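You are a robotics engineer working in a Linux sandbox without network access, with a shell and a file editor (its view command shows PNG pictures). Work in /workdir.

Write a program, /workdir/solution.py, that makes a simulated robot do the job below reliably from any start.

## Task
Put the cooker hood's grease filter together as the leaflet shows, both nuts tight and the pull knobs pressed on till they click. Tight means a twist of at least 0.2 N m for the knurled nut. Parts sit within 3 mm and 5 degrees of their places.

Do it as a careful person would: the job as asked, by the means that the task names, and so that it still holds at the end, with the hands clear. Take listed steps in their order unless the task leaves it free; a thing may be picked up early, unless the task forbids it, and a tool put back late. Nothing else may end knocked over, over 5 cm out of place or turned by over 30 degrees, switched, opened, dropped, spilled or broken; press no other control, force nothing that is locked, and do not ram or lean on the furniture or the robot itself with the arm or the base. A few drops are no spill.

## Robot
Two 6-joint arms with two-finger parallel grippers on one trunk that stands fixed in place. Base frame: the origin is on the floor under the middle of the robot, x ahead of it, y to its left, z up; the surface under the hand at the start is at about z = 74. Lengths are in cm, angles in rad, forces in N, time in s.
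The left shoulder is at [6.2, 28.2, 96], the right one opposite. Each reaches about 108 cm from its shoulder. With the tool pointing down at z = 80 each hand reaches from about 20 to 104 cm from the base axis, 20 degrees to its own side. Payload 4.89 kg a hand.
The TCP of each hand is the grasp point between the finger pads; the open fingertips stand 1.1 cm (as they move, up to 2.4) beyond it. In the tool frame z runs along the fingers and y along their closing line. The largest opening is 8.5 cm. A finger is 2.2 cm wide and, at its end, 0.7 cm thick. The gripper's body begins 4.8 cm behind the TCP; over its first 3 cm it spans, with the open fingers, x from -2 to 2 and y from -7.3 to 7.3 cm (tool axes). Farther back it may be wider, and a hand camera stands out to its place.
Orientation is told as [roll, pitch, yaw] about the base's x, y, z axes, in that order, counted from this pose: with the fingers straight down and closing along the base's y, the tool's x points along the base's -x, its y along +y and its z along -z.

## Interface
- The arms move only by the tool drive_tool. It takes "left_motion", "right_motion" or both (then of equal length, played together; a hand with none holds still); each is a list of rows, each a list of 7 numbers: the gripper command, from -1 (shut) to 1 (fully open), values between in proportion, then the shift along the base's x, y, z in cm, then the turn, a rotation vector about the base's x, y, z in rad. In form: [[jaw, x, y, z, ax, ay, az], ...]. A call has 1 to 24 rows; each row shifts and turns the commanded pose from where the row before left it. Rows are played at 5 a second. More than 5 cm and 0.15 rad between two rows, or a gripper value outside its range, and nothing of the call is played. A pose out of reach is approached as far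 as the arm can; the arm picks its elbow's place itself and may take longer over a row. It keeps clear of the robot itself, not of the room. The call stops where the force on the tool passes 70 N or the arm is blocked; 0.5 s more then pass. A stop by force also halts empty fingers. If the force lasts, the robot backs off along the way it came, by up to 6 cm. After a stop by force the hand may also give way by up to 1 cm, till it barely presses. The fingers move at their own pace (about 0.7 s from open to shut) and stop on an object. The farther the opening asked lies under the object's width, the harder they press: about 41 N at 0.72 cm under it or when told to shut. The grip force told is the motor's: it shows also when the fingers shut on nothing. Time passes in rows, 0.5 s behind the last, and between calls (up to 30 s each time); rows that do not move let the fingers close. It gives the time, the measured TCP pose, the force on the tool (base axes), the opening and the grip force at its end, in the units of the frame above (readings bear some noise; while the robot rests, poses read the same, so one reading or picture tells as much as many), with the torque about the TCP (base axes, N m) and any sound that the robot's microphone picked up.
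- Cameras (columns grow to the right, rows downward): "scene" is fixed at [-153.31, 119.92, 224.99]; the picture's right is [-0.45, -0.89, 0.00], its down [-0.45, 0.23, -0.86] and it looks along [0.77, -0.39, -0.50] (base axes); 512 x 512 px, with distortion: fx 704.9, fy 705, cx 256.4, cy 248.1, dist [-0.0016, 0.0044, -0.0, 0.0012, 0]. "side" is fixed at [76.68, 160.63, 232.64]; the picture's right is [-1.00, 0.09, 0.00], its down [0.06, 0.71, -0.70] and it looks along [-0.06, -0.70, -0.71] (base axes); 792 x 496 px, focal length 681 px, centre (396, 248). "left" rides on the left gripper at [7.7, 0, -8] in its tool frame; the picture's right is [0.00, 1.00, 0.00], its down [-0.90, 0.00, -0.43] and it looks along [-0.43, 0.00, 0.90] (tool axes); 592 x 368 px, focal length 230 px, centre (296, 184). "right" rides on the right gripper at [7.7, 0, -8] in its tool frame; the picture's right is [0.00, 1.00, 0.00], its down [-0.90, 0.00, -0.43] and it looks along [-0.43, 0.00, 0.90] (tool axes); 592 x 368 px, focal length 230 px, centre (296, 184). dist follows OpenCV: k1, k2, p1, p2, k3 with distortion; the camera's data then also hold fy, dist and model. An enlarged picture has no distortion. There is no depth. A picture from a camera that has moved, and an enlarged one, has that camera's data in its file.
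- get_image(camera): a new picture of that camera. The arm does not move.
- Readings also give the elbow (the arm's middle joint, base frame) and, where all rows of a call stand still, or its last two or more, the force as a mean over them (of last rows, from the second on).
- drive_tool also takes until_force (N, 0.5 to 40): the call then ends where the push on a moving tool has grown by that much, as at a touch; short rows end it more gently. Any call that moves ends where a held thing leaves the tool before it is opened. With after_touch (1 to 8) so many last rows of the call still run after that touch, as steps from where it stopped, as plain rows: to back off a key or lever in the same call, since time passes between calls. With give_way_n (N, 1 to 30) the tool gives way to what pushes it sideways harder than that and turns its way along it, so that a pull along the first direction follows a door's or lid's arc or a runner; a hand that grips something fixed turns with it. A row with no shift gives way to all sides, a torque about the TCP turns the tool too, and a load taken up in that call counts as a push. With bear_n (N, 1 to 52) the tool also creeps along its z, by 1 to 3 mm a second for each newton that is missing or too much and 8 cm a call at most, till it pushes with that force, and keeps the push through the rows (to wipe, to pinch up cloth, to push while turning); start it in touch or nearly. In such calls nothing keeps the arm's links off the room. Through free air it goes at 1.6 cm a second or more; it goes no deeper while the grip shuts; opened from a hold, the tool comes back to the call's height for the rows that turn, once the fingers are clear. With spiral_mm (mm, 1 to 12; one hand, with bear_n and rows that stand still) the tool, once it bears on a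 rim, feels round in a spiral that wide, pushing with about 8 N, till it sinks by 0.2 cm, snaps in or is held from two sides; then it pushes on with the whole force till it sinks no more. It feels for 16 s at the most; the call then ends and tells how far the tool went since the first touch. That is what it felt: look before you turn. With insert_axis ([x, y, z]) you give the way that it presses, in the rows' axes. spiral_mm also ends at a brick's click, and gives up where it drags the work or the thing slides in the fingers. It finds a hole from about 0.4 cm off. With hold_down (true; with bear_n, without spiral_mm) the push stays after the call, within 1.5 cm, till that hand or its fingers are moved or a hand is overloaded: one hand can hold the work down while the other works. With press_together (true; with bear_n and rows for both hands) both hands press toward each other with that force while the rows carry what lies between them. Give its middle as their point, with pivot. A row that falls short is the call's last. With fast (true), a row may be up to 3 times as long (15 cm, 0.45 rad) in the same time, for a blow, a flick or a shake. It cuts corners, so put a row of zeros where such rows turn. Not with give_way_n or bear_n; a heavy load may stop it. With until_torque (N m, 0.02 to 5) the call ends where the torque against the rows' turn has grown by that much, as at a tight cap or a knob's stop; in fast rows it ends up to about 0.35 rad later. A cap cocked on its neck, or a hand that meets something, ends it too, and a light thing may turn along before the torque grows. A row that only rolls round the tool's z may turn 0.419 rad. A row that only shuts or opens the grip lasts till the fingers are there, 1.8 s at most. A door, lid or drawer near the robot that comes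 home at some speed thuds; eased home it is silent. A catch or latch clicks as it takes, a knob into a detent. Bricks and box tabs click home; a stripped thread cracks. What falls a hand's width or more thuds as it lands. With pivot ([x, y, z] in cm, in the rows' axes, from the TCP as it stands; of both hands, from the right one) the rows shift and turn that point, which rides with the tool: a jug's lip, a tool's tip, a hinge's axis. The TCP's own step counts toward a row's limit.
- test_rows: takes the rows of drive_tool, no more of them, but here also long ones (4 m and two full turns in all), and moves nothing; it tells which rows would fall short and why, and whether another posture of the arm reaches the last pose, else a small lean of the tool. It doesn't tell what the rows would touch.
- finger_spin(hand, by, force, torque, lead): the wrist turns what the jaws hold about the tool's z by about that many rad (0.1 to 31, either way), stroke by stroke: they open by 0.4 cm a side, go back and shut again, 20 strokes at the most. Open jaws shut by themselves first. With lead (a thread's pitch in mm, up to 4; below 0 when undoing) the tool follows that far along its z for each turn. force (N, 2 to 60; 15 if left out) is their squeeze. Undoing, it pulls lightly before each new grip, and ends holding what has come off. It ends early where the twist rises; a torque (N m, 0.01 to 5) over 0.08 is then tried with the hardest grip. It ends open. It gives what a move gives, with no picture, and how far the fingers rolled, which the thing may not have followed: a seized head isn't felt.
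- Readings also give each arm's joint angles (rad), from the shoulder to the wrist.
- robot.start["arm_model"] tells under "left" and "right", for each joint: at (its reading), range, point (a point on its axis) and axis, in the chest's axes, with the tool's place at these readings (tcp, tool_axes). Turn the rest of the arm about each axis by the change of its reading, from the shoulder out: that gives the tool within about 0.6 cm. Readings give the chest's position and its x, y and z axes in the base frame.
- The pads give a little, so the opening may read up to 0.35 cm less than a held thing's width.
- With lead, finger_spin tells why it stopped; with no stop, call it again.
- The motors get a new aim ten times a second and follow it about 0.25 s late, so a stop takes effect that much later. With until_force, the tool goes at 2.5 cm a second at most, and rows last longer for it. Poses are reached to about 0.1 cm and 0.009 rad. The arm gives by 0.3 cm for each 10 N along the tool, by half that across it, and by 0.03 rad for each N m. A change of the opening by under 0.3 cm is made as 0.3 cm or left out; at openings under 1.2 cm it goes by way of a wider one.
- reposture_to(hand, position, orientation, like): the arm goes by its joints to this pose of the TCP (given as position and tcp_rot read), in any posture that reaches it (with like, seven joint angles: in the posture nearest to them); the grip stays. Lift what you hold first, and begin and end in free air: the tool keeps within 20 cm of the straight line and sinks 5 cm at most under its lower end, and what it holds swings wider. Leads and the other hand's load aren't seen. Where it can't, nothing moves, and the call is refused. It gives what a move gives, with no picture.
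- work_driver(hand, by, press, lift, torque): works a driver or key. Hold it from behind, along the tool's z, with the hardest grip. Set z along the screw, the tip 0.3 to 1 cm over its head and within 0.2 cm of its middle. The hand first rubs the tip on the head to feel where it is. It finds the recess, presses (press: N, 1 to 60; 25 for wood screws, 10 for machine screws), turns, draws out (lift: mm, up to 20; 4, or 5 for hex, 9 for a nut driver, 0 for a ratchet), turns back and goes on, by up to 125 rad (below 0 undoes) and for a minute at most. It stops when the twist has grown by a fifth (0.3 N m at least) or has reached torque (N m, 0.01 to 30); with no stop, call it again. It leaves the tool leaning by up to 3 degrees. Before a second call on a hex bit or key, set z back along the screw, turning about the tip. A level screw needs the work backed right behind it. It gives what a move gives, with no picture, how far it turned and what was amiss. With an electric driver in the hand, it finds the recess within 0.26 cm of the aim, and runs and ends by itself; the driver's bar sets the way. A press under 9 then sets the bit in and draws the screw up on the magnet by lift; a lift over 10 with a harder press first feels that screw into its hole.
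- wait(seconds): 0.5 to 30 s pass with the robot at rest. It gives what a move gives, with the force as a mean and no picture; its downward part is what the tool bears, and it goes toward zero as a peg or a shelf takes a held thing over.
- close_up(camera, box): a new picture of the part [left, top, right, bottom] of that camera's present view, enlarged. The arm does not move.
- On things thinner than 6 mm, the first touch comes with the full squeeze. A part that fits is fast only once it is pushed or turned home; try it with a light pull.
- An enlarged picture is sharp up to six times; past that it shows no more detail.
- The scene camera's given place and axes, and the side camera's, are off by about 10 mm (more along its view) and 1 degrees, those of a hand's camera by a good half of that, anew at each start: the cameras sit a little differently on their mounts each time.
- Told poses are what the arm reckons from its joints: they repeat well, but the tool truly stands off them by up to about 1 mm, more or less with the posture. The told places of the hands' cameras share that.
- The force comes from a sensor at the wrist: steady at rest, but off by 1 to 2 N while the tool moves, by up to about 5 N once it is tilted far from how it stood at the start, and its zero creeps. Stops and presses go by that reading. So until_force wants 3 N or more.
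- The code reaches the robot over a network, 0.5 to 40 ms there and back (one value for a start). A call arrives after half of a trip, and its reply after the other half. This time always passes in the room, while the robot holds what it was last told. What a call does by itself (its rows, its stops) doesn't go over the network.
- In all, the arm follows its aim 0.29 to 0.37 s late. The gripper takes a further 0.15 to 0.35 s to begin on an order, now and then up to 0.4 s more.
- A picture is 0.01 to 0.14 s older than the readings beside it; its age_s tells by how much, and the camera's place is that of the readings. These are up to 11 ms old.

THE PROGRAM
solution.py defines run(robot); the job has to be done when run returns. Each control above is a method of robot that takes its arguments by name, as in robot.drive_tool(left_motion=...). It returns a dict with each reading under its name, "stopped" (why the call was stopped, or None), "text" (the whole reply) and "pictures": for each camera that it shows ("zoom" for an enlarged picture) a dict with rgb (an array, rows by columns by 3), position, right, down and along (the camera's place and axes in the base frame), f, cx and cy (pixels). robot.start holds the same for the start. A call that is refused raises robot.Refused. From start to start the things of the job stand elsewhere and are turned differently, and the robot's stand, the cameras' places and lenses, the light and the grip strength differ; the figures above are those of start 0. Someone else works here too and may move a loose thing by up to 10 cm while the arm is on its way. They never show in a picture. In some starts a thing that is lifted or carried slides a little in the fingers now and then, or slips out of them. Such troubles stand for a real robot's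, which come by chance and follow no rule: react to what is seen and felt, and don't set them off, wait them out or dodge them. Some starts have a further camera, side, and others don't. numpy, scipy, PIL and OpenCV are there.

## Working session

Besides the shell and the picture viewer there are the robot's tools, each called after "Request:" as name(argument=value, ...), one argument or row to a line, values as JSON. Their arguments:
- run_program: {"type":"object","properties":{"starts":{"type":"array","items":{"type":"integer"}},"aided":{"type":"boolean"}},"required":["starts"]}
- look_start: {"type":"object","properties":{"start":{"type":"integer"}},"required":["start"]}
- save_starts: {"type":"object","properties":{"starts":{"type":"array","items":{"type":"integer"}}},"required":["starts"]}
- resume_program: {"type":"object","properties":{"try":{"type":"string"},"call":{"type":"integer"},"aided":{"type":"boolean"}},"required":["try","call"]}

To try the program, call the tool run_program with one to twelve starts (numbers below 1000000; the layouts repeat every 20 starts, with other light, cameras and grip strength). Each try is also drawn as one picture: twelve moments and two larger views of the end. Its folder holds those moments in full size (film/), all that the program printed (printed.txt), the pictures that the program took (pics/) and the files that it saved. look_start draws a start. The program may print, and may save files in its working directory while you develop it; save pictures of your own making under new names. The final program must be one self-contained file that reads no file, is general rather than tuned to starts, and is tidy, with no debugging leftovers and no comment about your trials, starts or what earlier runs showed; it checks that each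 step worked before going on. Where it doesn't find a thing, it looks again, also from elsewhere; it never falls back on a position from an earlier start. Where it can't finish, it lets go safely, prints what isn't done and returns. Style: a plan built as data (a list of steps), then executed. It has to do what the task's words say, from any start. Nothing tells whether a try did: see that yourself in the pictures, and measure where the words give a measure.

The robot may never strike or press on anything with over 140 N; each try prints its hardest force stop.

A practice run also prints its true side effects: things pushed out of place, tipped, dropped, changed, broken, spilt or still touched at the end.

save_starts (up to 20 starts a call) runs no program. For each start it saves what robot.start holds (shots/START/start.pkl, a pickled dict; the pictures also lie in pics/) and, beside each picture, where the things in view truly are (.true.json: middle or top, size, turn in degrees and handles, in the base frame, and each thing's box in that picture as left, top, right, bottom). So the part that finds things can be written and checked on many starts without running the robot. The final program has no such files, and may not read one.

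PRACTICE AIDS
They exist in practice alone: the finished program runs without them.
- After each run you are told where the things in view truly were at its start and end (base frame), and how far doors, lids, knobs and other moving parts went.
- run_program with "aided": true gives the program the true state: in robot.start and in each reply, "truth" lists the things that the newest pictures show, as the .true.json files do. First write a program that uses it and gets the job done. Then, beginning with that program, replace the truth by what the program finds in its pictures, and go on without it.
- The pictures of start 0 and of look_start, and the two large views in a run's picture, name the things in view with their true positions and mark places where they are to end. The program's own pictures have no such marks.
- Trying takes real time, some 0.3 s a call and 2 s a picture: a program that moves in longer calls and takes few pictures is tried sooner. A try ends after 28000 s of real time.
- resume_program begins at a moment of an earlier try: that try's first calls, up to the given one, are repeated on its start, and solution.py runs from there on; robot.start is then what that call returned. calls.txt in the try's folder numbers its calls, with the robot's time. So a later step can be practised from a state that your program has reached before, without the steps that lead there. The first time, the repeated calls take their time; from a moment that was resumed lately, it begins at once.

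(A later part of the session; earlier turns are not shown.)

```bash
cd /workdir && cat src/a_geometry.py src/b_vision.py
```

```text
"""Put the cooker hood's grease filter together as its leaflet shows.

Every thing is described by a small edge model. The hand cameras are calibrated on the frame, the
models are fitted to their pictures, and each part is lined up with its seat in one and the same
picture before it is lowered. Lengths are in cm, angles in rad, poses are 4 x 4 matrices.
"""
import itertools
from dataclasses import dataclass
from functools import cached_property, lru_cache

import cv2
import numpy as np
from scipy import ndimage
from scipy.optimize import least_squares
from scipy.spatial import ConvexHull, Delaunay
from scipy.spatial.transform import Rotation


class Trouble(Exception):
    """A step did not work as expected."""


# ------------------------------------------------------------------------------------------ poses

inverse = np.linalg.inv
norm = np.linalg.norm


def pose(x=0.0, y=0.0, z=0.0, roll=0.0, pitch=0.0, yaw=0.0):
    matrix = np.eye(4)
    matrix[:3, :3] = Rotation.from_euler("xyz", [roll, pitch, yaw]).as_matrix()
    matrix[:3, 3] = x, y, z
    return matrix


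def numbers(matrix):
    """The x, y, z, roll, pitch and yaw of a pose."""
    return np.r_[matrix[:3, 3], Rotation.from_matrix(matrix[:3, :3]).as_euler("xyz")]


def placed(matrix, points):
    return np.asarray(points, float) @ matrix[:3, :3].T + matrix[:3, 3]


def raised(matrix, height):
    return pose(z=height) @ matrix


def distance(first, second):
    return norm(first[:2, 3] - second[:2, 3])


# ----------------------------------------------------------------------------------------- shapes

def prism(section, axis, start, end):
    """Corners and edges of a polygon drawn out along an axis."""
    count = len(section)
    near, far = (np.insert(np.array(section, float), axis, at, axis=1) for at in (start, end))
    edges = [(ring[i], ring[(i + 1) % count]) for ring in (near, far) for i in range(count)]
    return np.vstack([near, far]), edges + list(zip(near, far))


def box(x0, x1, y0, y1, z0, z1):
    return prism([(x0, y0), (x1, y0), (x1, y1), (x0, y1)], 2, z0, z1)


def turned(x, y, *profile):
    """Corners and edges of a round body with the given (radius, height) rings."""
    count = 48 if profile[0][0] > 0.5 else 16
    angles = np.linspace(0, 2 * np.pi, count, endpoint=False)
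    rings = [np.c_[x + r * np.cos(angles), y + r * np.sin(angles), np.full(count, z)]
             for r, z in profile]
    return np.vstack(rings), [(ring[i - 1], ring[i]) for ring in rings for i in range(count)]


def outline(body):
    """The edges of a body without its bulk."""
    return None, body[1]


def bulk(body):
    """The bulk of a body without its edges."""
    return body[0], []


class Shape:
    """Convex bodies, and points along the edges that a camera may see."""

    def __init__(self, bodies, density=3.0):
        self.corners = [corners for corners, _ in bodies if corners is not None]
        self.hulls = [np.unique(ConvexHull(c).equations.round(5), axis=0) for c in self.corners]
        points, tangents = [], []
        for start, end in itertools.chain(*(edges for _, edges in bodies)):
            length = norm(end - start)
            count = max(1, round(density * np.sqrt(length)))
            points += [start + (end - start) * (i + 0.5) / count for i in range(count)]
            tangents += [(end - start) / length] * count
        self.points, self.tangents = np.array(points), np.array(tangents)
        self.radius = norm(np.vstack(self.corners), axis=1).max()

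    def hides(self, points, eye):
        """Which points (in the shape's axes) it hides from an eye."""
        hidden = np.zeros(len(points), bool)
        for hull in self.hulls:
            outside = points @ hull[:, :3].T + hull[:, 3] + 0.012
            slope = (eye - points) @ hull[:, :3].T + 1e-12
            share = -outside / slope
            enter = np.where(slope < 0, share, 0).max(axis=1).clip(0)
            leave = np.where(slope > 0, share, 1).min(axis=1).clip(None, 1)
            hidden |= enter < leave
        return hidden

    def clearance(self, points):
        """How far the nearest of the points (in the shape's axes) stays outside it, at least."""
        return min((points @ hull[:, :3].T + hull[:, 3]).max(axis=1).min() for hull in self.hulls)


def channel(half, upturned):
    """A U-section along x with bevelled corners."""
    side = [(1.34, 0.0), (1.4, 0.06), (1.4, 1.4), (1.2, 1.4), (1.2, 0.2)]
    web, wall = [side[0], side[1], (1.4, 0.2)], [side[1], side[2], side[3], (1.2, 0.06)]

    def mirrored(points):
        return [(-y, z) for y, z in reversed(points)]

    def drawn(section):
        return prism([(y, 1.4 - z if upturned else z) for y, z in section], 0, -half, half)

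    bodies = [bulk(drawn(section)) for section in (web + mirrored(web), wall, mirrored(wall))]
    return Shape([outline(drawn(side + mirrored(side)))] + bodies, density=7.0)


def frame_shape():
    def tooth(y, foot, shoulder, crown, top, x0, x1):
        return prism([(y - foot, 0), (y + foot, 0), (y + foot, shoulder), (y + crown, top),
                      (y - crown, top), (y - foot, shoulder)], 0, x0, x1)

    bodies = []
    for s in (-1, 1):
        wall = [(s * 8.08, 0), (s * 8.48, 0), (s * 8.48, 2.01), (s * 8.27, 2.01), (s * 8.08, 1.8)]
        bodies += [box(s * 5.64, s * 8.48, -14.58, 14.58, 0, 0.37),
                   box(-5.64, 5.64, s * 12.52, s * 14.58, 0, 0.37),
                   prism(wall, 1, -14.58, 14.58),
                   box(-1.16, 1.16, s * 12.52, s * 14.58, 0, 2.42),
                   turned(0, s * STUD_Y, (0.3, 2.42), (0.2, STUD_TOP))]
        for y in range(-12, 13, 4):
            bodies.append(tooth(y, 0.525, 1.22, 0.295, 1.57, s * 5.82, s * 7.09))
            bodies.append(tooth(y, 1.12, 1.99, 0.84, 2.3, s * 7.09, s * 7.94) if abs(y) < 12
                          else box(s * 7.09, s * 7.94, y - 1.07, y + 1.07, 0, 1.53))
    return Shape(bodies, density=3.5)


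def bar_shape():
    pins = [turned(s * PIN_X, 0, (0.4, 1.0), (0.4, 1.87), (0.24, PIN_TOP)) for s in (-1, 1)]
    holes = [outline(turned(s * STUD_Y, 0, (0.37, 1.0))) for s in (-1, 1)]
    return Shape([box(-14.6, 14.6, -1.1, 1.1, 0, 1.0)] + pins + holes, density=6.0)


def fingertip(gap):
    """How far the fingertips stand beyond the TCP at an opening."""
    return np.sqrt(5.715 ** 2 - (gap / 2 - 0.55) ** 2) - 3.28


@lru_cache(maxsize=None)
def gripper_shape(gap):
    """The hand about its TCP, with z up, y along the closing line and the camera towards -x."""
    half, tip = gap / 2, -fingertip(gap)
    bodies = [box(-2.0, 2.0, -3.0, 3.0, 4.8, 7.0), box(-3.8, 3.8, -4.3, 4.3, 7.0, 15.0),
              box(3.8, 5.6, -1.5, 1.5, 8.6, 12.0), turned(0, 0, (4.6, 15.0), (5.5, 30.0))]
    for s in (-1, 1):
        knuckle = [(half, tip + 3.8), (half + 1.3, tip + 3.0), (half + 3.1, tip + 4.4),
                   (half + 3.1, tip + 5.4), (half, tip + 5.4)]
        inner = [(half, tip + 4.2), (half + 1.3, tip + 4.2), (2.2, 7.5), (0.6, 7.5)]
        outer = [(half + 1.8, tip + 4.5), (half + 3.1, tip + 4.4), (6.9, 6.8), (6.9, 8.0), (4.0, 8.0)]
        bodies += [box(-1.1, 1.1, s * half, s * (half + 0.7), tip, tip + 3.8),
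                   box(-1.1, 1.1, s * half, s * (half + 1.25), tip + 1.0, tip + 3.8),
                   *(prism([(s * y, z) for y, z in section], 0, -thick, thick)
                     for section, thick in ((knuckle, 1.3), (inner, 2.0), (outer, 1.4)))]
    return Shape([bulk(body) for body in bodies])


TABLE = 74.0                            # roughly; the calibration measures it
STUD_Y, STUD_TOP = 13.5, 4.9            # in the frame's axes
PIN_X, PIN_TOP = 6.0, 2.0               # in the bar's axes
CAMERA_CASE = Shape([bulk(box(-9.8, -3.8, -2.5, 2.5, 7.0, 12.0))])


@dataclass(frozen=True, eq=False)
class Kind:
    name: str
    shape: Shape
    length: float
    width: float
    top: float                          # height of the face that shows from above
    pinch: float = 0.0                  # height of the fingertips over its underside when gripped
    black: bool = False

    @property
    def round(self):
        return self.length == self.width


FRAME = Kind("frame", frame_shape(), 17.0, 29.2, 1.2)
TROUGH = Kind("trough", channel(7.0, False), 14.0, 2.8, 1.1, 0.75)
BAFFLE = Kind("baffle", channel(8.0, True), 16.0, 2.8, 1.4, 0.7, black=True)
BAR = Kind("bar", bar_shape(), 29.2, 2.2, 1.0, 0.25)
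NUT = Kind("nut", Shape([outline(turned(0, 0, (1.16, 1.4))),
                         outline(turned(0, 0, (0.33, 1.4))),
                         bulk(turned(0, 0, (1.3, 0), (1.3, 1.25), (1.16, 1.4)))]), 2.6, 2.6, 1.4, 0.4)
KNOB = Kind("knob", Shape([turned(0, 0, (1.4, 1.5), (1.4, 2.5), (1.11, 2.8)),
                           turned(0, 0, (0.9, 0), (0.9, 1.5))]), 2.8, 2.8, 2.7, 1.0, black=True)
LEAFLET = Kind("leaflet", Shape([prism([(-1.2, 0), (13.1, 26.5), (17.8, 0)], 1, -21.0, 21.0)],
                                density=8.0), 2.4, 42.0, 0.0)


# ----------------------------------------------------------------------------------------- vision

CELL = 0.25                             # grid of the maps in which things are searched


class View:
    """A hand camera's picture with the corrected camera pose and the hand that took it."""

    def __init__(self, picture, correction, hand, gap):
        self.told = np.eye(4)
        self.told[:3] = np.column_stack([picture[k] for k in ("right", "down", "along", "position")])
        self.rgb = np.asarray(picture["rgb"], np.float32)
        self.size = np.array(self.rgb.shape[1::-1])
        self.f, self.centre = picture["f"], np.array([picture["cx"], picture["cy"]]) - 0.5
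        self.hand, self.gap = hand, gap
        self.correct(correction)

    def correct(self, correction):
        """Apply the camera's mounting error."""
        self.camera = self.told @ correction
        for stale in ("open", "layers"):
            self.__dict__.pop(stale, None)

    def project(self, points):
        """Pixels and depths of points in the base frame."""
        local = placed(inverse(self.camera), points)
        depth = np.maximum(local[:, 2], 0.5)
        return local[:, :2] / depth[:, None] * self.f + self.centre, depth

    def sample(self, image, pixels):
        pixels = pixels.astype(np.float32)
        return cv2.remap(image, pixels[..., 0], pixels[..., 1], cv2.INTER_LINEAR)

    @cached_property
    def open(self):
        """1 where the picture is not covered by the hand itself."""
        mask = np.ones(self.size[::-1], np.uint8)
        for corners in gripper_shape(round(self.gap, 1)).corners:
            if corners[:, 2].min() < 7.1:
                pixels = self.project(placed(self.hand, corners.clip(None, (9, 9, 8))))[0]
                cv2.fillConvexPoly(mask, cv2.convexHull(pixels.round().astype(np.int32)), 0)
        return cv2.erode(mask, np.ones((5, 5)), borderValue=0, borderType=cv2.BORDER_CONSTANT)

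    @cached_property
    def tones(self):
        """The smoothed picture, and in a fourth channel the size of its grain."""
        tones = cv2.GaussianBlur(self.rgb, (0, 0), 0.7)
        level = np.sqrt(cv2.blur(tones.mean(axis=2), (5, 5)) + 4)
        steps = norm(tones[:, 1:] - tones[:, :-1], axis=2) / level[:, 1:]
        return np.dstack([tones, level * max(np.median(steps[self.open[:, 1:] > 0]), 0.14)])

    @cached_property
    def layers(self):
        """For each pixel how grey (not wood) it is, how dark, and whether it counts."""
        smooth = cv2.GaussianBlur(self.rgb, (0, 0), 0.8)
        bright = smooth.sum(axis=2)
        red = (smooth[..., 0] - smooth[..., 2]) / (bright + 12)
        wood_red = np.percentile(red[self.open > 0], 85)
        grey = np.clip((0.62 * wood_red - red) / (0.33 * wood_red), 0, 1)
        wood = ((grey == 0) & (self.open > 0)).astype(np.float32)
        around = (cv2.blur(bright * wood, (61, 61)) + 1) / (cv2.blur(wood, (61, 61)) + 0.01)
        rows, columns = np.indices(bright.shape)
        rays = np.dstack([columns - self.centre[0], rows - self.centre[1], np.full(rows.shape, self.f)])
        steep = (rays @ self.camera[2, :3]) ** 2 / (rays ** 2).sum(axis=2)
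        dark = np.clip(2.5 - 2 * bright / around / (0.15 + 1.1 * steep), 0, 1)
        return np.dstack([grey, dark, self.open]).astype(np.float32)

    def from_above(self, xs, ys, height):
        """The layers as a map of the level plane at a height."""
        grid = np.stack(np.broadcast_arrays(xs[None, :], ys[:, None], height), axis=-1)
        pixels = self.project(grid.reshape(-1, 3))[0].reshape(len(ys), len(xs), 2)
        return self.sample(self.layers, pixels)


def edge_evidence(view, shape, at, reach, blockers):
    """For the visible edge points: how the pose moves them, and the picture's edges beside them."""
    points = placed(at, shape.points)
    pixels, depth = view.project(points)
    along = view.project(placed(at, shape.points + 0.01 * shape.tangents))[0] - pixels
    scale, length = view.f / depth, norm(along, axis=1)
    seen = np.flatnonzero((view.sample(view.open, pixels[None])[0] > 0) & (length > 0.003 * scale))
    for other, where in [(shape, at)] + list(blockers):
        local = inverse(where)
        seen = seen[~other.hides(placed(local, points[seen]), placed(local, view.camera[:3, 3]))]
    if len(seen) < 4:
        return None
    pixels, scale, along = pixels[seen], scale[seen], along[seen] / length[seen, None]
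    across = along[:, ::-1] * (-1, 1)

    slant = -(across * (pixels - view.centre)).sum(axis=1) / view.f
    push = np.c_[across, slant] @ view.camera[:3, :3].T @ at[:3, :3]
    jacobian = np.c_[push, np.cross(shape.points[seen], push)]

    half = np.ceil(reach * scale.max()) + 3
    steps = np.arange(-half, half + 0.1, 0.5)
    line = pixels[:, None] + steps[None, :, None] * across[:, None]
    profile = sum(view.sample(view.tones, line + side * along[:, None]) for side in (-1.3, 0, 1.3)) / 3
    slope, grain = norm(profile[:, 2:, :3] - profile[:, :-2, :3], axis=2), 2 * profile[:, 2:-2, 3]
    before, middle, after = slope[:, :-2], slope[:, 1:-1], slope[:, 2:]
    peak = (middle >= before) & (middle > after) & (view.sample(view.open, line)[:, 2:-2] > 0)
    strength = peak * np.clip((middle - grain) / (middle + grain + 1e-6), 0, 1)
    offset = steps[2:-2] + 0.25 * (before - after) / np.minimum(before - 2 * middle + after, -1e-6)
    best = np.argsort(-strength, axis=1)[:, :7]
    strength, offset = (np.take_along_axis(a, best, axis=1) for a in (strength, offset))
    return jacobian, offset / scale[:, None], strength, 1 / scale


class Evidence:
    """The pictures' edges beside a shape's visible edge points, and how its pose moves those points."""

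    def __init__(self, views, shape, at, reach, blockers):
        found = [part for part in (edge_evidence(view, shape, at, reach, blockers) for view in views) if part]
        self.empty = not found
        if found:
            self.jacobian, self.offset, self.strength, self.pixel = map(np.concatenate, zip(*found))

    def search(self, spans, blur, count):
        """The shifts on a grid within the spans that lay most edge points on edges."""
        some = slice(None, None, 1 + len(self.pixel) // 700)
        jacobian, offset, strength = self.jacobian[some], self.offset[some], self.strength[some]
        blur = np.maximum(blur, 0.6 * self.pixel[some])
        moves = np.sqrt((jacobian ** 2).mean(axis=0)) + 1e-6
        steps = np.where(spans > 0, np.clip(np.ceil(2 * spans * moves / blur.min()), 1, 9), 0)
        grid = np.stack(np.meshgrid(*(np.arange(-n, n + 1) * span / max(n, 1)
                                      for span, n in zip(spans, steps)), indexing="ij"), axis=-1)
        shifts = (grid.reshape(-1, 6) @ jacobian.T).astype(np.float32)
        limit = np.abs(shifts).max() + 1e-3
        table = np.linspace(-limit, limit, 121)
        match = (strength[:, None] * np.exp(-0.5 * ((table[None, :, None] - offset[:, None])
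                                                    / blur[:, None, None]) ** 2)).max(axis=2)
        index = np.rint((shifts + limit) * 60 / limit).astype(int)
        score = match[np.arange(len(match)), index].sum(axis=1).reshape(grid.shape[:-1])
        cross = ndimage.generate_binary_structure(6, 1)
        peaks = score == ndimage.maximum_filter(score, footprint=cross, mode="nearest")
        return list(grid[peaks][np.argsort(-score[peaks])[:count]])

    def refine(self, shift, blurs, freedom, gone):
        """The nearest best shift, and how well each edge point then lies on an edge."""
        free, shift = freedom > 0, np.array(shift, float)
        prior = 1 / freedom[free] ** 2
        for blur in blurs:
            blur = np.maximum(blur, 0.6 * self.pixel)
            miss = self.offset - (self.jacobian @ shift)[:, None]
            weight = self.strength * np.exp(-0.5 * (miss / blur[:, None]) ** 2)
            miss, weight = miss[np.arange(len(miss)), weight.argmax(axis=1)], weight.max(axis=1)
            weighted = self.jacobian[:, free].T * weight / (2 * blur) ** 2
            shift[free] += np.linalg.solve(weighted @ self.jacobian[:, free] + np.diag(prior),
                                           weighted @ miss - prior * (gone + shift)[free])
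        return shift, weight


def fit(views, shape, start, spans, slack=(0,) * 6, blockers=()):
    """Lay a shape's edges on the pictures' edges.

    Spans give how far x, y, z, roll, pitch and yaw (in the shape's axes) are searched, slack how far
    they may merely give way. Returns the pose and its support: the share of the evidence that
    agrees with it, in the searched direction where that is least.
    """
    spans = np.array(spans, float)
    freedom, widest = np.maximum(spans, slack), max(spans[:3].max(), 0.2)
    rough = Evidence(views, shape, start, 2 * widest + 0.15, blockers)
    if rough.empty:
        return start, 0.0
    blurs = np.geomspace(max(widest / 10, 0.04), 0.03, 6)
    guesses = [rough.refine(shift, blurs, freedom, 0)
               for shift in [np.zeros(6)] + rough.search(spans, widest / 8, 16)]
    guesses.sort(key=lambda guess: -guess[1].mean())
    results, tried = [(0.0, start, 0.0)], []
    for shift, weight in guesses:
        if len(tried) == 4 or weight.mean() < 0.8 * guesses[0][1].mean():
            break
        if any(np.abs(rough.jacobian @ (shift - other)).max() < 0.1 for other in tried):
            continue
        tried.append(shift)
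        at = start @ pose(*shift)
        close = Evidence(views, shape, at, 0.15 + widest / 8, blockers)
        if not close.empty:
            shift, weight = close.refine(np.zeros(6), blurs, freedom, shift)
            say = close.jacobian[:, spans > 0] ** 2
            results.append((weight.mean(), at @ pose(*shift), (weight @ say / (say.sum(axis=0) + 1.0)).min()))
    return max(results, key=lambda result: result[0])[1:]


def lying_spans(kind, reach):
    """Search spans for a thing that lies flat."""
    return reach, reach, 0, 0, 0, 0 if kind.round else 1.2 * reach / max(kind.length, kind.width)


@lru_cache(maxsize=None)
def zones(kind):
    """Points at the height of a thing's top: on it, and just off each of its four sides."""
    reach = max(kind.length, kind.width) / 2 + 1.2
    x, y = np.mgrid[-reach:reach:CELL, -reach:reach:CELL].reshape(2, -1) + CELL / 2
    ends, sides = np.abs(x) - kind.length / 2, np.abs(y) - kind.width / 2
    out = np.hypot(x, y) - kind.width / 2 if kind.round else np.maximum(ends, sides)
    near, at_end = (out > 0.45) & (out < 1.2), ends > sides
    chosen = [(out < -0.3) & (out > -2.0), near & ~at_end & (y > 0), near & ~at_end & (y < 0),
              near & at_end & (x < 0)] + ([] if kind is LEAFLET else [near & at_end & (x > 0)])
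    return [np.c_[x, y, np.full(len(x), kind.top)][zone] for zone in chosen]


def likeness(layers, kind):
    """How much pixels look like the top of that kind of thing, and like any thing at all."""
    grey, dark, known = np.moveaxis(layers, -1, 0)
    alike = grey if kind in (FRAME, LEAFLET) else grey * (dark if kind.black else 1 - 0.7 * dark)
    return known * alike + (1 - known) * 0.2, known * grey + (1 - known) * 0.4


def resemblance(view, kind, at):
    """Near 1 where the picture shows such a thing with bare table around it."""
    top, *around = (likeness(view.sample(view.layers, view.project(placed(at, zone))[0][None]), kind)
                    for zone in zones(kind))
    covered = [grey.mean() for _, grey in around]
    return top[0].mean() - 0.7 * max(covered) - 0.4 * np.mean(covered)


def candidates(view, kind, table):
    """Rough poses at which the picture looks as if a thing of that kind lay on the table."""
    xs, ys = (np.arange(-42, 42, CELL) + at for at in view.camera[:2, 3])
    alike, grey = likeness(view.from_above(xs, ys, table + kind.top), kind)
    yaws = [0.0] if kind.round else np.arange(-np.pi / 2, np.pi / 2, 1.2 / max(kind.length, kind.width))
    half = int(np.hypot(kind.length, kind.width) / 2 / CELL) + 8
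    scores = []
    for yaw in yaws:
        stencils = np.zeros((2, 2 * half + 1, 2 * half + 1), np.float32)
        for number, zone in enumerate(zones(kind)):
            i, j = (np.rint(placed(pose(yaw=yaw), zone)[:, :2] / CELL).astype(int) + half).T
            np.add.at(stencils[min(number, 1)], (j, i), (0.3 if number else 1.0) / len(zone))
        scores.append(cv2.filter2D(alike, -1, stencils[0]) - cv2.filter2D(grey, -1, stencils[1]))
    turn, score = np.argmax(scores, axis=0), np.max(scores, axis=0)
    peaks = np.argwhere((score > 0.35) & (score == cv2.dilate(score, np.ones((11, 11)))))
    found = [pose(xs[i], ys[j], table, yaw=yaws[turn[j, i]]) for j, i in peaks]
    return [at for at in found if resemblance(view, kind, at) > 0.3]


def covers(kind, at, points, margin=0.0):
    """Whether points lie over a thing's footprint; the leaflet's reaches to the table's back."""
    x, y, _ = placed(inverse(at), points).T
    along = -x if kind is LEAFLET else np.abs(x)
    return (along < kind.length / 2 + margin) & (np.abs(y) < kind.width / 2 + margin)


def find(views, kind, table, known=()):
    """The things of a kind that lie on the table apart from the known ones, the surest first."""
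    sightings = []
    for view in views:
        for rough in candidates(view, kind, table):
            if not any(covers(other, at, rough[:3, 3], 0.3) for other, at in known):
                slack = (0, 0, 0.6, 0.01, 0.01, 0) if kind is FRAME else (0,) * 6
                at, support = fit([view], kind.shape, rough, lying_spans(kind, 0.7), slack)
                x, y, _, _, _, yaw = numbers(at)
                if support > 0.25:
                    sightings.append((resemblance(view, kind, at) + support, pose(x, y, table, yaw=yaw)))
    found = []
    for score, at in sorted(sightings, key=lambda sighting: -sighting[0]):
        if score > 0.9 and not any(covers(kind, other, at[:3, 3], 0.6) for other in found):
            found.append(at)
    return found


def calibrate(views, frame):
    """A camera's mounting error and the frame's pose, from views of the frame from several sides.

    Also returns how far the worst view disagrees.
    """
    corners = np.array([(x, y, 1.5) for x in (-8, 8) for y in (-14, 14)])
    guess = values = np.r_[np.zeros(6), numbers(frame)[[0, 1, 2, 5]]]
    trust = np.array([0.1, 0.1, 0.1, 3, 3, 3, 0, 0, 0.1, 0])
    seen = {}

    def misses(values):
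        true = placed(pose(*values[6:9], yaw=values[9]), corners)
        return np.array([placed(view.told @ pose(*values[:6]) @ at, corners) - true
                         for view, at in seen.items()])

    for reach in (2.2, 0.8, 0.3):
        for view in views:
            view.correct(pose(*values[:6]))
            at, support = fit([view], FRAME.shape, pose(*values[6:9], yaw=values[9]),
                              (reach, reach, reach, 0, 0, reach / 30), (0, 0, 0, 0.02, 0.02, 0))
            if support > 0.25:
                seen[view] = inverse(view.camera) @ at
                values = least_squares(lambda v: np.r_[misses(v).ravel(), trust * (v - guess)],
                                       values, loss="soft_l1", f_scale=0.1).x
    worst = norm(misses(values), axis=2).max() if len(seen) == len(views) else np.inf
    return pose(*values[:6]), pose(*values[6:9], yaw=values[9]), worst
```

```bash
cd /workdir && cat src/c_arms.py
```

```text
# ------------------------------------------------------------------------------------------ hands

class Hand:
    """One arm with its gripper and camera."""

    def __init__(self, robot, name):
        self.robot, self.name, self.reading = robot, name, robot.start
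        self.side = 1 if name == "left" else -1
        self.shoulder = np.array(robot.start["arm_model"][name]["point"][0][:2])
        self.jaw, self.aim = 1.0, self.pose     # what the arm was last told
        self.correction = np.eye(4)     # of the camera's told pose
        self.calibrated = False
        self.table = TABLE              # the table's height as this arm reckons it
        self.holding = None             # the kind of thing in the fingers
        self.grip = None                # its pose in the hand's axes
        self.heard = ""                 # the sounds since it was picked up

    def read(self, what):
        return self.reading[f"{self.name}_{what}"]

    @property
    def pose(self):
        return pose(*self.read("position"), *self.read("tcp_rot"))

    @property
    def gap(self):
        return float(np.clip(self.read("finger_gap"), 0, 8.5))

    def rows(self, targets, stride, turn):
        """Rows that lead through the targets; the wrist turns the way that stays within its range."""
        here, joints = numbers(self.aim), self.read("joint angles")
        here[5] += 2 * np.pi * round((self.side * (joints[6] - joints[0]) - here[5]) / (2 * np.pi))
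        path = [pose(*here)]
        for there in map(numbers, targets):
            change = there - here
            count = int(max(norm(change[:3]) / stride, np.abs(change[3:]).sum() / turn)) + 1
            path += [pose(*(here + change * (i + 1) / count)) for i in range(count)]
            here = there
        return [[self.jaw, *(b[:3, 3] - a[:3, 3]).tolist(),
                 *Rotation.from_matrix(b[:3, :3] @ a[:3, :3].T).as_rotvec().tolist()]
                for a, b in zip(path, path[1:])]

    def still(self, count):
        return [[self.jaw, 0, 0, 0, 0, 0, 0]] * count

    def call(self, control, **arguments):
        """Use a control that moves the hand by itself."""
        self.reading = getattr(self.robot, control)(**arguments)
        self.aim = self.pose
        self.heard += str(self.reading.get("heard") or "")
        if self.holding and (self.gap < 1.0 or "left the tool" in str(self.reading["stopped"])):
            lost, self.holding = self.holding, None
            raise Trouble(f"the {lost.name} slipped out of the fingers")

    def play(self, rows, **options):
        """Play rows; returns why they were stopped, if they were."""
        for first in range(0, len(rows), 24):
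            aim, batch = self.aim.copy(), rows[first:first + 24]
            for row in batch:
                aim[:3, 3] += row[1:4]
                aim[:3, :3] = Rotation.from_rotvec(row[4:]).as_matrix() @ aim[:3, :3]
            self.call("drive_tool", **{f"{self.name}_motion": batch}, **options)
            if self.reading["stopped"]:
                return self.reading["stopped"]
            miss = numbers(inverse(aim) @ self.pose)
            if norm(miss[:3]) < 0.3 and norm(miss[3:]) < 0.03:
                self.aim = aim @ pose(*(miss * (0.2 if len(batch) > 2 else 0)))
        return None

    def reaches(self, *targets):
        """Whether the arm can go through these poses, with a little reach to spare."""
        outward = [(at[:2, 3] - self.shoulder) / norm(at[:2, 3] - self.shoulder) for at in targets]
        rows = self.rows([pose(*out) @ at for out, at in zip(outward, targets)], 100.0, 2.0)
        return "short" not in self.robot.test_rows(**{f"{self.name}_motion": rows})["text"]

    def move(self, *targets, stride=4.0):
        """Go through the poses in free air."""
        for path in (targets, targets[-1:]):
            stopped = self.play(self.rows(path, stride, 0.13) + self.still(1))
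            if stopped:
                raise Trouble(f"the {self.name} hand was {stopped}")
            if norm(self.pose[:3, 3] - targets[-1][:3, 3]) < 0.4:
                return
        raise Trouble(f"the {self.name} hand does not reach so far")

    def settle(self, target):
        """The arm goes in steps of a millimetre: find the one nearest to a pose along the hand's x."""
        self.move(target, stride=1.5)
        tried, aim = [], self.aim
        for nudge in ((0.04, 0.04), (-0.04, -0.04), (-0.04, 0.04), (0.04, -0.04), None):
            tried.append((abs(numbers(inverse(target) @ self.pose)[0]), self.aim))
            if tried[-1][0] < 0.03:
                return
            self.move(aim @ pose(*nudge) if nudge else min(tried, key=lambda one: one[0])[1])

    def feel(self, target, stride=0.2, force=4.0):
        """Go towards a pose till the hand meets something; returns whether it did."""
        return bool(self.play(self.rows([target], stride, 0.03), until_force=force))

    def open_to(self, gap):
        self.jaw = float(np.clip(gap / 4.25 - 1, -1, 1))
        self.play(self.still(5))

    def look(self):
        picture = self.robot.get_image(camera=self.name)["pictures"][self.name]
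        return View(picture, self.correction, self.pose, self.gap)

    def look_closely(self, points):
        """The whole picture, and an enlarged one of the part of it that shows the points."""
        wide = self.look()
        pixels = wide.project(points)[0].clip(0, wide.size)
        low, high = pixels.min(axis=0), pixels.max(axis=0)
        half = wide.size / 2 * np.clip(((high - low + 16) / wide.size).max(), 1 / 5, 1 / 1.2)
        middle = np.clip((low + high) / 2, half, wide.size - half)
        corners = [int(value) for value in (*(middle - half), *(middle + half))]
        picture = self.robot.close_up(camera=self.name, box=corners)["pictures"]["zoom"]
        return [wide, View(picture, self.correction, self.pose, self.gap)]


def grip_pose(kind, shift=0.0, pitch=0.0, roll=0.0):
    """Where a part sits in the hand: gripped that far from its middle, the hand leaning so much."""
    height = kind.pinch + 0.8 * abs(pitch) + 2.5 * abs(roll)
    return pose(z=-fingertip(kind.width), roll=-roll, pitch=-pitch) @ pose(x=shift, z=-height)


def room(bodies, obstacles):
    """The least clearance between two lists of (shape, pose)."""
    least = np.inf
    for (one, here), (other, there) in itertools.product(bodies, obstacles):
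        between = inverse(here) @ there
        if norm(between[:3, 3]) < one.radius + other.radius:
            least = min(least, one.clearance(placed(between, other.points)),
                        other.clearance(placed(inverse(between), np.vstack(one.corners))))
    return least


def hand_bodies(at, gap):
    return [(gripper_shape(round(gap, 1)), at), (CAMERA_CASE, at)]
```

```bash
cd /workdir && cat src/d_job.py
```

```text
# ------------------------------------------------------------------------------------------- plan

@dataclass(frozen=True, eq=False)
class Step:
    name: str
    kind: Kind
    seat: np.ndarray                    # the part's final pose in the frame's axes
    gate: float                         # height over the table at which it first meets its guides
    finish: str = "release"             # the Job method that makes it fast
    shift: float = 0.0                  # grip that far from its middle, to keep clear of the studs


def make_plan():
    """The leaflet's steps in their order."""
    plan = [Step(f"trough at {y:+d}", TROUGH, pose(y=y, z=0.4), 2.3, shift=3.2 * (abs(y) == 10))
            for y in (10, 6, 2, -2, -6, -10)]
    plan += [Step(f"baffle at {y:+d}", BAFFLE, pose(y=y, z=1.1), 2.3) for y in (-8, -4, 0, 4, 8)]
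    plan += [Step("clamp bar", BAR, pose(z=2.5, yaw=np.pi / 2), STUD_TOP)]
    plan += [Step(f"nut at {y:+.1f}", NUT, pose(y=y, z=3.5), STUD_TOP, "screw_tight")
             for y in (-STUD_Y, STUD_Y)]
    plan += [Step(f"knob at {y:+.0f}", KNOB, pose(y=y, z=3.5), 2.5 + PIN_TOP, "press_home")
             for y in (-PIN_X, PIN_X)]
    return plan


# -------------------------------------------------------------------------------------------- job

LOOKOUT = 32.0                          # height over the table for surveys; clears the leaflet
LOOKOUTS = [[(48, 30), (66, 30), (82, 30)], [(42, 8), (62, 8), (78, 12), (72, 55), (46, 55)]]
CALIBRATION = [(-1.2, 0.45), (-1.2, 0.85), (0.0, 0.85), (0.0, 0.45), (0.0, 0.15), (1.0, 0.5)]
CARRY = 6.5                             # height of a carried part over the table; clears the studs
TIGHT = 0.35                            # N m
ATTEMPTS = 6


class Job:
    def __init__(self, robot, plan):
        self.robot, self.plan = robot, plan
        self.hands = [Hand(robot, "left"), Hand(robot, "right")]
        self.frame = self.leaflet = None
        self.loose = []                 # (kind, pose) of the parts on the table
        self.ground = None              # the part of the table on which things were found
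        self.done = []

    # ---- what is where

    def assembled(self):
        return [(FRAME.shape, self.frame)] + [(s.kind.shape, self.frame @ s.seat) for s in self.done]

    def obstacles(self, but=None):
        return (self.assembled() + [(LEAFLET.shape, self.leaflet)]
                + [(kind.shape, at) for kind, at in self.loose if at is not but])

    def missing(self):
        wanted = [step.kind for step in self.plan if step not in self.done]
        for kind, _ in self.loose:
            wanted.remove(kind)
        return wanted

    def lookouts(self):
        """Pictures of the table from above; each further batch adds some from other places."""
        views = []
        for stations in LOOKOUTS:
            for hand in self.hands:
                self.use(hand)
                for x, y in stations:
                    station = pose(x, hand.side * y, TABLE + LOOKOUT)
                    if hand.reaches(station):
                        self.rise(hand, LOOKOUT)
                        hand.move(station)
                        views.append((hand, hand.look()))
            yield views

    def survey(self):
        """Find the frame, the leaflet and the loose parts."""
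        self.loose = []
        for taken in self.lookouts():
            views = [view for _, view in taken]
            frames = find(views, FRAME, self.hands[0].table)
            if not frames:
                continue
            self.frame = frames[0]
            for hand in self.hands:
                if not hand.calibrated:
                    self.calibrate(hand)
            for hand, view in taken:
                view.correct(hand.correction)
            table = np.mean([hand.table for hand in self.hands])
            known = [(FRAME, self.frame)]
            if self.leaflet is None:
                self.leaflet = next(iter(find(views, LEAFLET, table, known)), None)
            if self.leaflet is None:
                continue
            known.append((LEAFLET, self.leaflet))
            self.loose = []
            for kind in dict.fromkeys(sorted(self.missing(), key=lambda kind: -kind.length)):
                found = find(views, kind, table, known + self.loose)
                self.loose += [(kind, at) for at in found[:self.missing().count(kind)]]
            if not self.missing():
                break
        if self.frame is None or self.leaflet is None:
            raise Trouble("the frame or the leaflet is not in sight")
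        if self.ground is None:
            self.ground = Delaunay(np.vstack([placed(at, kind.shape.points)[:, :2]
                                              for kind, at in self.loose + [(FRAME, self.frame)]]))

    def calibrate(self, hand):
        """Look at the frame from several sides to learn how the hand's camera truly sits."""
        self.use(hand)
        self.rise(hand, LOOKOUT)
        mount = inverse(hand.pose) @ hand.look().told
        slant = np.arcsin(mount[0, 2])
        rim = placed(self.frame, [(x, y, 2) for x in (-10, 10) for y in (-16, 16)])
        views = []
        for yaw, lean in CALIBRATION:
            target = pose(*self.frame[:3, 3], pitch=slant - lean, yaw=hand.side * yaw)
            target = target @ pose(*(-mount[:3, 3] - 27 * mount[:3, 2])) @ pose(x=1.0)
            if hand.reaches(target):
                hand.move(target)
                views.append(hand.look_closely(rim)[1])
        correction, frame, worst = calibrate(views, self.frame)
        if len(views) < 3 or worst > 0.3:
            raise Trouble(f"the {hand.name} camera's views of the frame do not agree")
        hand.correction, hand.table, hand.calibrated = correction, frame[2, 3], True
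        self.frame = frame

    def locate_frame(self, hand, views, blockers):
        """Refresh the frame's pose from a hand's pictures."""
        x, y, _, _, _, yaw = numbers(self.frame)
        frame, support = fit(views, FRAME.shape, pose(x, y, hand.table, yaw=yaw),
                             lying_spans(FRAME, 0.5), (0, 0, 0.05, 0, 0, 0),
                             blockers + self.assembled()[1:])
        if support < 0.25:
            raise Trouble("the frame is not where it was")
        self.frame = frame

    # ---- getting about

    def rise(self, hand, height):
        lift = hand.table + height - hand.pose[2, 3]
        if lift > 0.3:
            hand.move(raised(hand.pose, lift), stride=2.5)

    def park(self, hand):
        rest = pose(44, hand.side * 48, TABLE + LOOKOUT)
        if distance(hand.pose, rest) > 1:
            self.rise(hand, 14)
            here = numbers(hand.pose)
            back = (hand.shoulder - here[:2]) * 0.12
            hand.move(pose(*(here[:2] + back), TABLE + LOOKOUT, *here[3:]), rest)

    def use(self, hand):
        for other in self.hands:
            if other is not hand:
                self.park(other)

    def travel(self, hand, target):
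        """Go to a pose over the parts, round the leaflet if it is in the way."""
        def bodies(at):
            load = [(hand.holding.shape, at @ hand.grip)] if hand.holding else []
            return hand_bodies(at, hand.gap) + load

        def clear(path):
            stops = [numbers(at) for at in path]
            between = [pose(*(a + share * (b - a))) for a, b in zip(stops, stops[1:])
                       for share in np.linspace(0, 1, 12)]
            rooms = [room(bodies(at), [(LEAFLET.shape, self.leaflet)]) for at in between]
            return min(rooms) > min(2.0, rooms[0] - 0.3, rooms[-1] - 0.3)

        height = CARRY + (1.5 if any(step.kind is KNOB for step in self.done) else 0)
        height += hand.table - (hand.grip[2, 3] if hand.holding else -2.5)
        start, end = (raised(at, max(height - at[2, 3], 0)) for at in (hand.pose, target))
        for detour in (0, 5, 10, 16, 24):
            away = pose(*(-detour * self.leaflet[:3, 0]))
            path = [start, away @ start, away @ end, end]
            if clear(path):
                hand.move(*path, target, stride=3.5)
                return
        raise Trouble("the leaflet is in the way")

    # ---- taking a part

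    def grasps(self, hand, kind, grips):
        """(part's pose, hand's pose, grip, opening) with room for the fingers, the easiest first."""
        turns = np.arange(0, 2 * np.pi, np.pi / (6 if kind.round else 1))
        parts = sorted((at for other, at in self.loose if other is kind),
                       key=lambda at: norm(at[:2, 3] - hand.shoulder))
        for grip, part in itertools.product(grips, parts):
            poses = [part @ pose(yaw=turn) @ inverse(grip) for turn in turns]
            for at in sorted(poses, key=lambda at: abs(numbers(at)[5])):
                for opening in (kind.width + 1.6, kind.width + 0.9):
                    bodies = hand_bodies(at, opening)
                    if abs(numbers(at)[5]) < 2.5 and room(bodies, self.obstacles(but=part)) > 0.3:
                        yield part, at, grip, opening
                        break

    def pick(self, hand, kind, part, grasp, grip, opening):
        turn = inverse(part) @ grasp @ grip
        at = pose(z=hand.table - part[2, 3]) @ part @ turn
        around = [(x, y, kind.top) for x in (-1, 1) for y in (-1, 1)] * np.array(
            [min(kind.length, 16) / 2 + 1, kind.width / 2 + 1, 1])

        def sight(views, reach):
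            seen, support = fit(views, kind.shape, at, lying_spans(kind, reach))
            if support < 0.25:
                raise Trouble(f"the {kind.name} is not where it was")
            return seen

        hand.open_to(opening)
        self.travel(hand, raised(at @ inverse(grip), 6.0))
        at = sight([hand.look()], 1.0)
        hand.move(raised(at @ inverse(grip), 4.0))
        if hand.feel(at @ inverse(grip), stride=0.4):
            raise Trouble(f"the fingers met something on the way to the {kind.name}")
        at = sight(hand.look_closely(placed(at, around)), 0.4)
        hand.move(at @ inverse(grip))
        hand.open_to(0)
        if not kind.width - 0.45 < hand.gap < kind.width + 0.2:
            raise Trouble(f"the fingers did not close on the {kind.name}")
        x, _, z, *_ = numbers(inverse(hand.pose) @ at)
        hand.holding, hand.grip, hand.heard = kind, pose(x - grip[0, 3], 0, z - grip[2, 3]) @ grip, ""
        self.loose = [(other, where) for other, where in self.loose if where is not part]

    def fetch(self, step):
        """Take a part for the step with a hand that can also put it in; returns that hand."""
        kind, seat = step.kind, self.frame @ step.seat
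        parts = [at for other, at in self.loose if other is kind]
        if not parts:
            raise Trouble(f"no {kind.name} is in sight")
        hands = sorted(self.hands, key=lambda hand: min(
            max(norm(at[:2, 3] - hand.shoulder) for at in (part, seat)) for part in parts))
        for hand in hands:
            self.use(hand)
            for part, grasp, grip, opening in self.grasps(hand, kind, [grip_pose(kind, step.shift)]):
                goal = self.goal(hand, step, grip, grasp)
                if hand.reaches(raised(grasp, 7), grasp, raised(goal, 5), goal):
                    self.pick(hand, kind, part, grasp, grip, opening)
                    return hand
        shifts = (0.0,) if kind.round else (0.0, 3.5, -3.5)
        grips = [grip_pose(kind, shift, pitch, roll) for roll in (0.0, 0.15, -0.15)
                 for pitch in (0.0, -0.25, -0.45, -0.65) for shift in shifts]
        for hand in sorted(self.hands, key=lambda hand: norm(parts[0][:2, 3] - hand.shoulder)):
            self.use(hand)
            for part, grasp, grip, opening in self.grasps(hand, kind, grips):
                if hand.reaches(raised(grasp, 7), grasp):
                    self.pick(hand, kind, part, grasp, grip, opening)
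                    self.set_down(hand)
                    return None
        raise Trouble(f"no {kind.name} can be gripped")

    def set_down(self, hand):
        """Lay the held part on bare table, where both hands reach it if that can be."""
        kind = hand.holding
        spots = [pose(*(np.array(xy) + self.ground.min_bound), hand.table, yaw=yaw)
                 for xy in itertools.product(*(np.arange(0, size, 2.0) for size in
                                               self.ground.max_bound - self.ground.min_bound))
                 for yaw in (0.0, 0.8, -0.8, -hand.side * np.pi / 2)]
        spots.sort(key=lambda at: max(norm(at[:2, 3] - other.shoulder) for other in self.hands))
        for spot in spots:
            target = spot @ inverse(hand.grip)
            bodies = [(kind.shape, spot)] + hand_bodies(target, kind.width + 1.6)
            if (self.ground.find_simplex(placed(spot, kind.shape.points[::7])[:, :2]).min() >= 0
                    and room(bodies, self.obstacles()) > 1.2 and hand.reaches(raised(target, 7), target)):
                self.travel(hand, raised(target, 3.5))
                hand.feel(raised(target, -0.5))
                if (hand.pose @ hand.grip)[2, 3] < hand.table + 0.4:
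                    self.loose.append((kind, spot))
                    self.release(hand)
                    return
                self.loose.append((KNOB, spot))
        raise Trouble(f"there is no room to lay the {kind.name} down")

    # ---- putting it in

    def goal(self, hand, step, grip, near):
        """The hand's pose with the part on its seat."""
        poses = [self.frame @ step.seat @ pose(yaw=turn) @ inverse(grip) for turn in (0, np.pi)]
        return min(poses, key=lambda at: abs(numbers(at)[5] - 0.1 * numbers(near)[5]))

    def look_at_load(self, hand):
        """Pictures of the held part's near end and of what lies below it."""
        kind = hand.holding
        nearest = max(-kind.length / 2, -9.0 - hand.grip[0, 3])
        return hand.look_closely(placed(hand.pose @ hand.grip, [
            (x, y, z) for x in (nearest - 1, min(nearest + 6, kind.length / 2 + 1))
            for y in (-2.5, 2.5) for z in (-2.0, kind.top)]))

    def measure_grip(self, hand):
        """See how the part sits in the fingers now, and the frame below it."""
        kind, views = hand.holding, self.look_at_load(hand)
        held, support = fit(views, kind.shape, hand.pose @ hand.grip,
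                            (0.7, 0, 0.7, 0, 0 if kind.round else 0.12, 0),
                            (0, 0.1, 0, 0.01, 0.02, 0 if kind.round else 0.01))
        if support < 0.25:
            raise Trouble(f"the {kind.name} is not seen in the fingers")
        hand.grip = inverse(hand.pose) @ held
        self.locate_frame(hand, views, [(kind.shape, held)])

    def insert(self, hand, step):
        """Line the held part up over its seat, both as seen by the same camera, and lower it."""
        kind = step.kind

        def over(height, x=0.0):
            return raised(self.goal(hand, step, hand.grip, hand.pose) @ pose(x=x), height - step.seat[2, 3])

        def height():
            return (hand.pose @ hand.grip)[2, 3] - self.frame[2, 3]

        for dither in (0.0, 0.0, 0.07, -0.07, 0.14, -0.14):
            self.travel(hand, over(CARRY, -4.0))
            self.measure_grip(hand)
            self.travel(hand, over(step.gate + 0.5))
            self.locate_frame(hand, self.look_at_load(hand), [(kind.shape, hand.pose @ hand.grip)])
            hand.settle(over(step.gate + 0.5, dither))
            above = hand.aim
            touched = hand.feel(raised(above, step.seat[2, 3] - step.gate - 1.0), stride=0.15)
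            if touched and kind.round and height() > step.gate - 0.6:
                hand.play(hand.still(5), bear_n=10.0, spiral_mm=3.0)
            if touched and height() < (step.gate - 0.6 if kind.round else step.seat[2, 3] + 0.3):
                return
            hand.move(raised(above, 0.8), stride=1.0)
        raise Trouble(f"the {kind.name} does not go in")

    def release(self, hand):
        hand.open_to(hand.holding.width + 0.4)
        hand.holding = None
        hand.move(raised(hand.pose, 4.5), stride=0.8)

    def screw_tight(self, hand):
        for _ in range(6):
            hand.call("finger_spin", hand=hand.name, by=31.0, lead=1.0, torque=TIGHT)
            if "torque asked" in hand.reading["text"]:
                self.release(hand)
                return
        raise Trouble("the nut does not come tight")

    def press_home(self, hand):
        """Let go of the knob and press on its top with the closed fingertips."""
        top = hand.pose @ hand.grip @ pose(z=2.8 + fingertip(0))
        self.release(hand)
        hand.open_to(0)
        for _ in range(3):
            hand.move(pose(*top[:2, 3], top[2, 3] + 0.6, yaw=numbers(hand.pose)[5]), stride=1.0)
            hand.play(hand.still(20), bear_n=52.0)
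            hand.move(raised(hand.pose, 4.5), stride=0.8)
            if "snap" in hand.heard or "click" in hand.heard:
                return
        raise Trouble("the knob does not click")

    def check(self, hand, step):
        """See from the side that the part lies on its seat."""
        kind = step.kind
        seat = self.frame @ step.seat
        hand.open_to(8.5)
        aside = 0.0 if kind.round or kind is BAR else 7.0 * hand.side
        hand.move(self.frame @ pose(-2.0, step.seat[1, 3] + aside, 13.0))
        views = hand.look_closely(placed(seat, np.vstack(kind.shape.corners)))
        self.locate_frame(hand, views, [(kind.shape, seat)])
        seat = self.frame @ step.seat
        at, support = fit(views, kind.shape, seat, (0, 0, 0.8, 0, 0 if kind.round else 1 / kind.length, 0),
                          blockers=self.assembled())
        off = norm(placed(at, kind.shape.points) - placed(seat, kind.shape.points), axis=1).max()
        print(step.name, "support", round(support, 2), "off", round(off, 2)) if off > 0.35 or support < 0.3 else 0

    def perform(self, step):
        hand = self.fetch(step) or self.fetch(step)
        if hand is None:
            raise Trouble(f"no hand can bring a {step.kind.name} to its place")
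        self.insert(hand, step)
        getattr(self, step.finish)(hand)
        self.check(hand, step)
        self.done.append(step)

    def let_go(self):
        """Free the hands without dropping anything."""
        for hand in self.hands:
            if hand.holding and hand.gap > 1.5:
                self.set_down(hand)
            elif hand.jaw < -0.9:
                hand.open_to(hand.gap + 1.0)
            hand.holding = None
            self.rise(hand, 12)


def run(robot):
    job = Job(robot, make_plan())
    surveyed = False
    for step in job.plan:
        for _ in range(ATTEMPTS):
            try:
                if not surveyed:
                    job.let_go()
                    job.survey()
                    surveyed = True
                job.perform(step)
                break
            except Trouble as trouble:
                print(f"{step.name}: {trouble}")
                surveyed = False
        else:
            break
    job.let_go()
    for hand in job.hands:
        job.park(hand)
    left = [step.name for step in job.plan if step not in job.done]
    print("Not done: " + ", ".join(left) if left else "The filter is assembled.")
```

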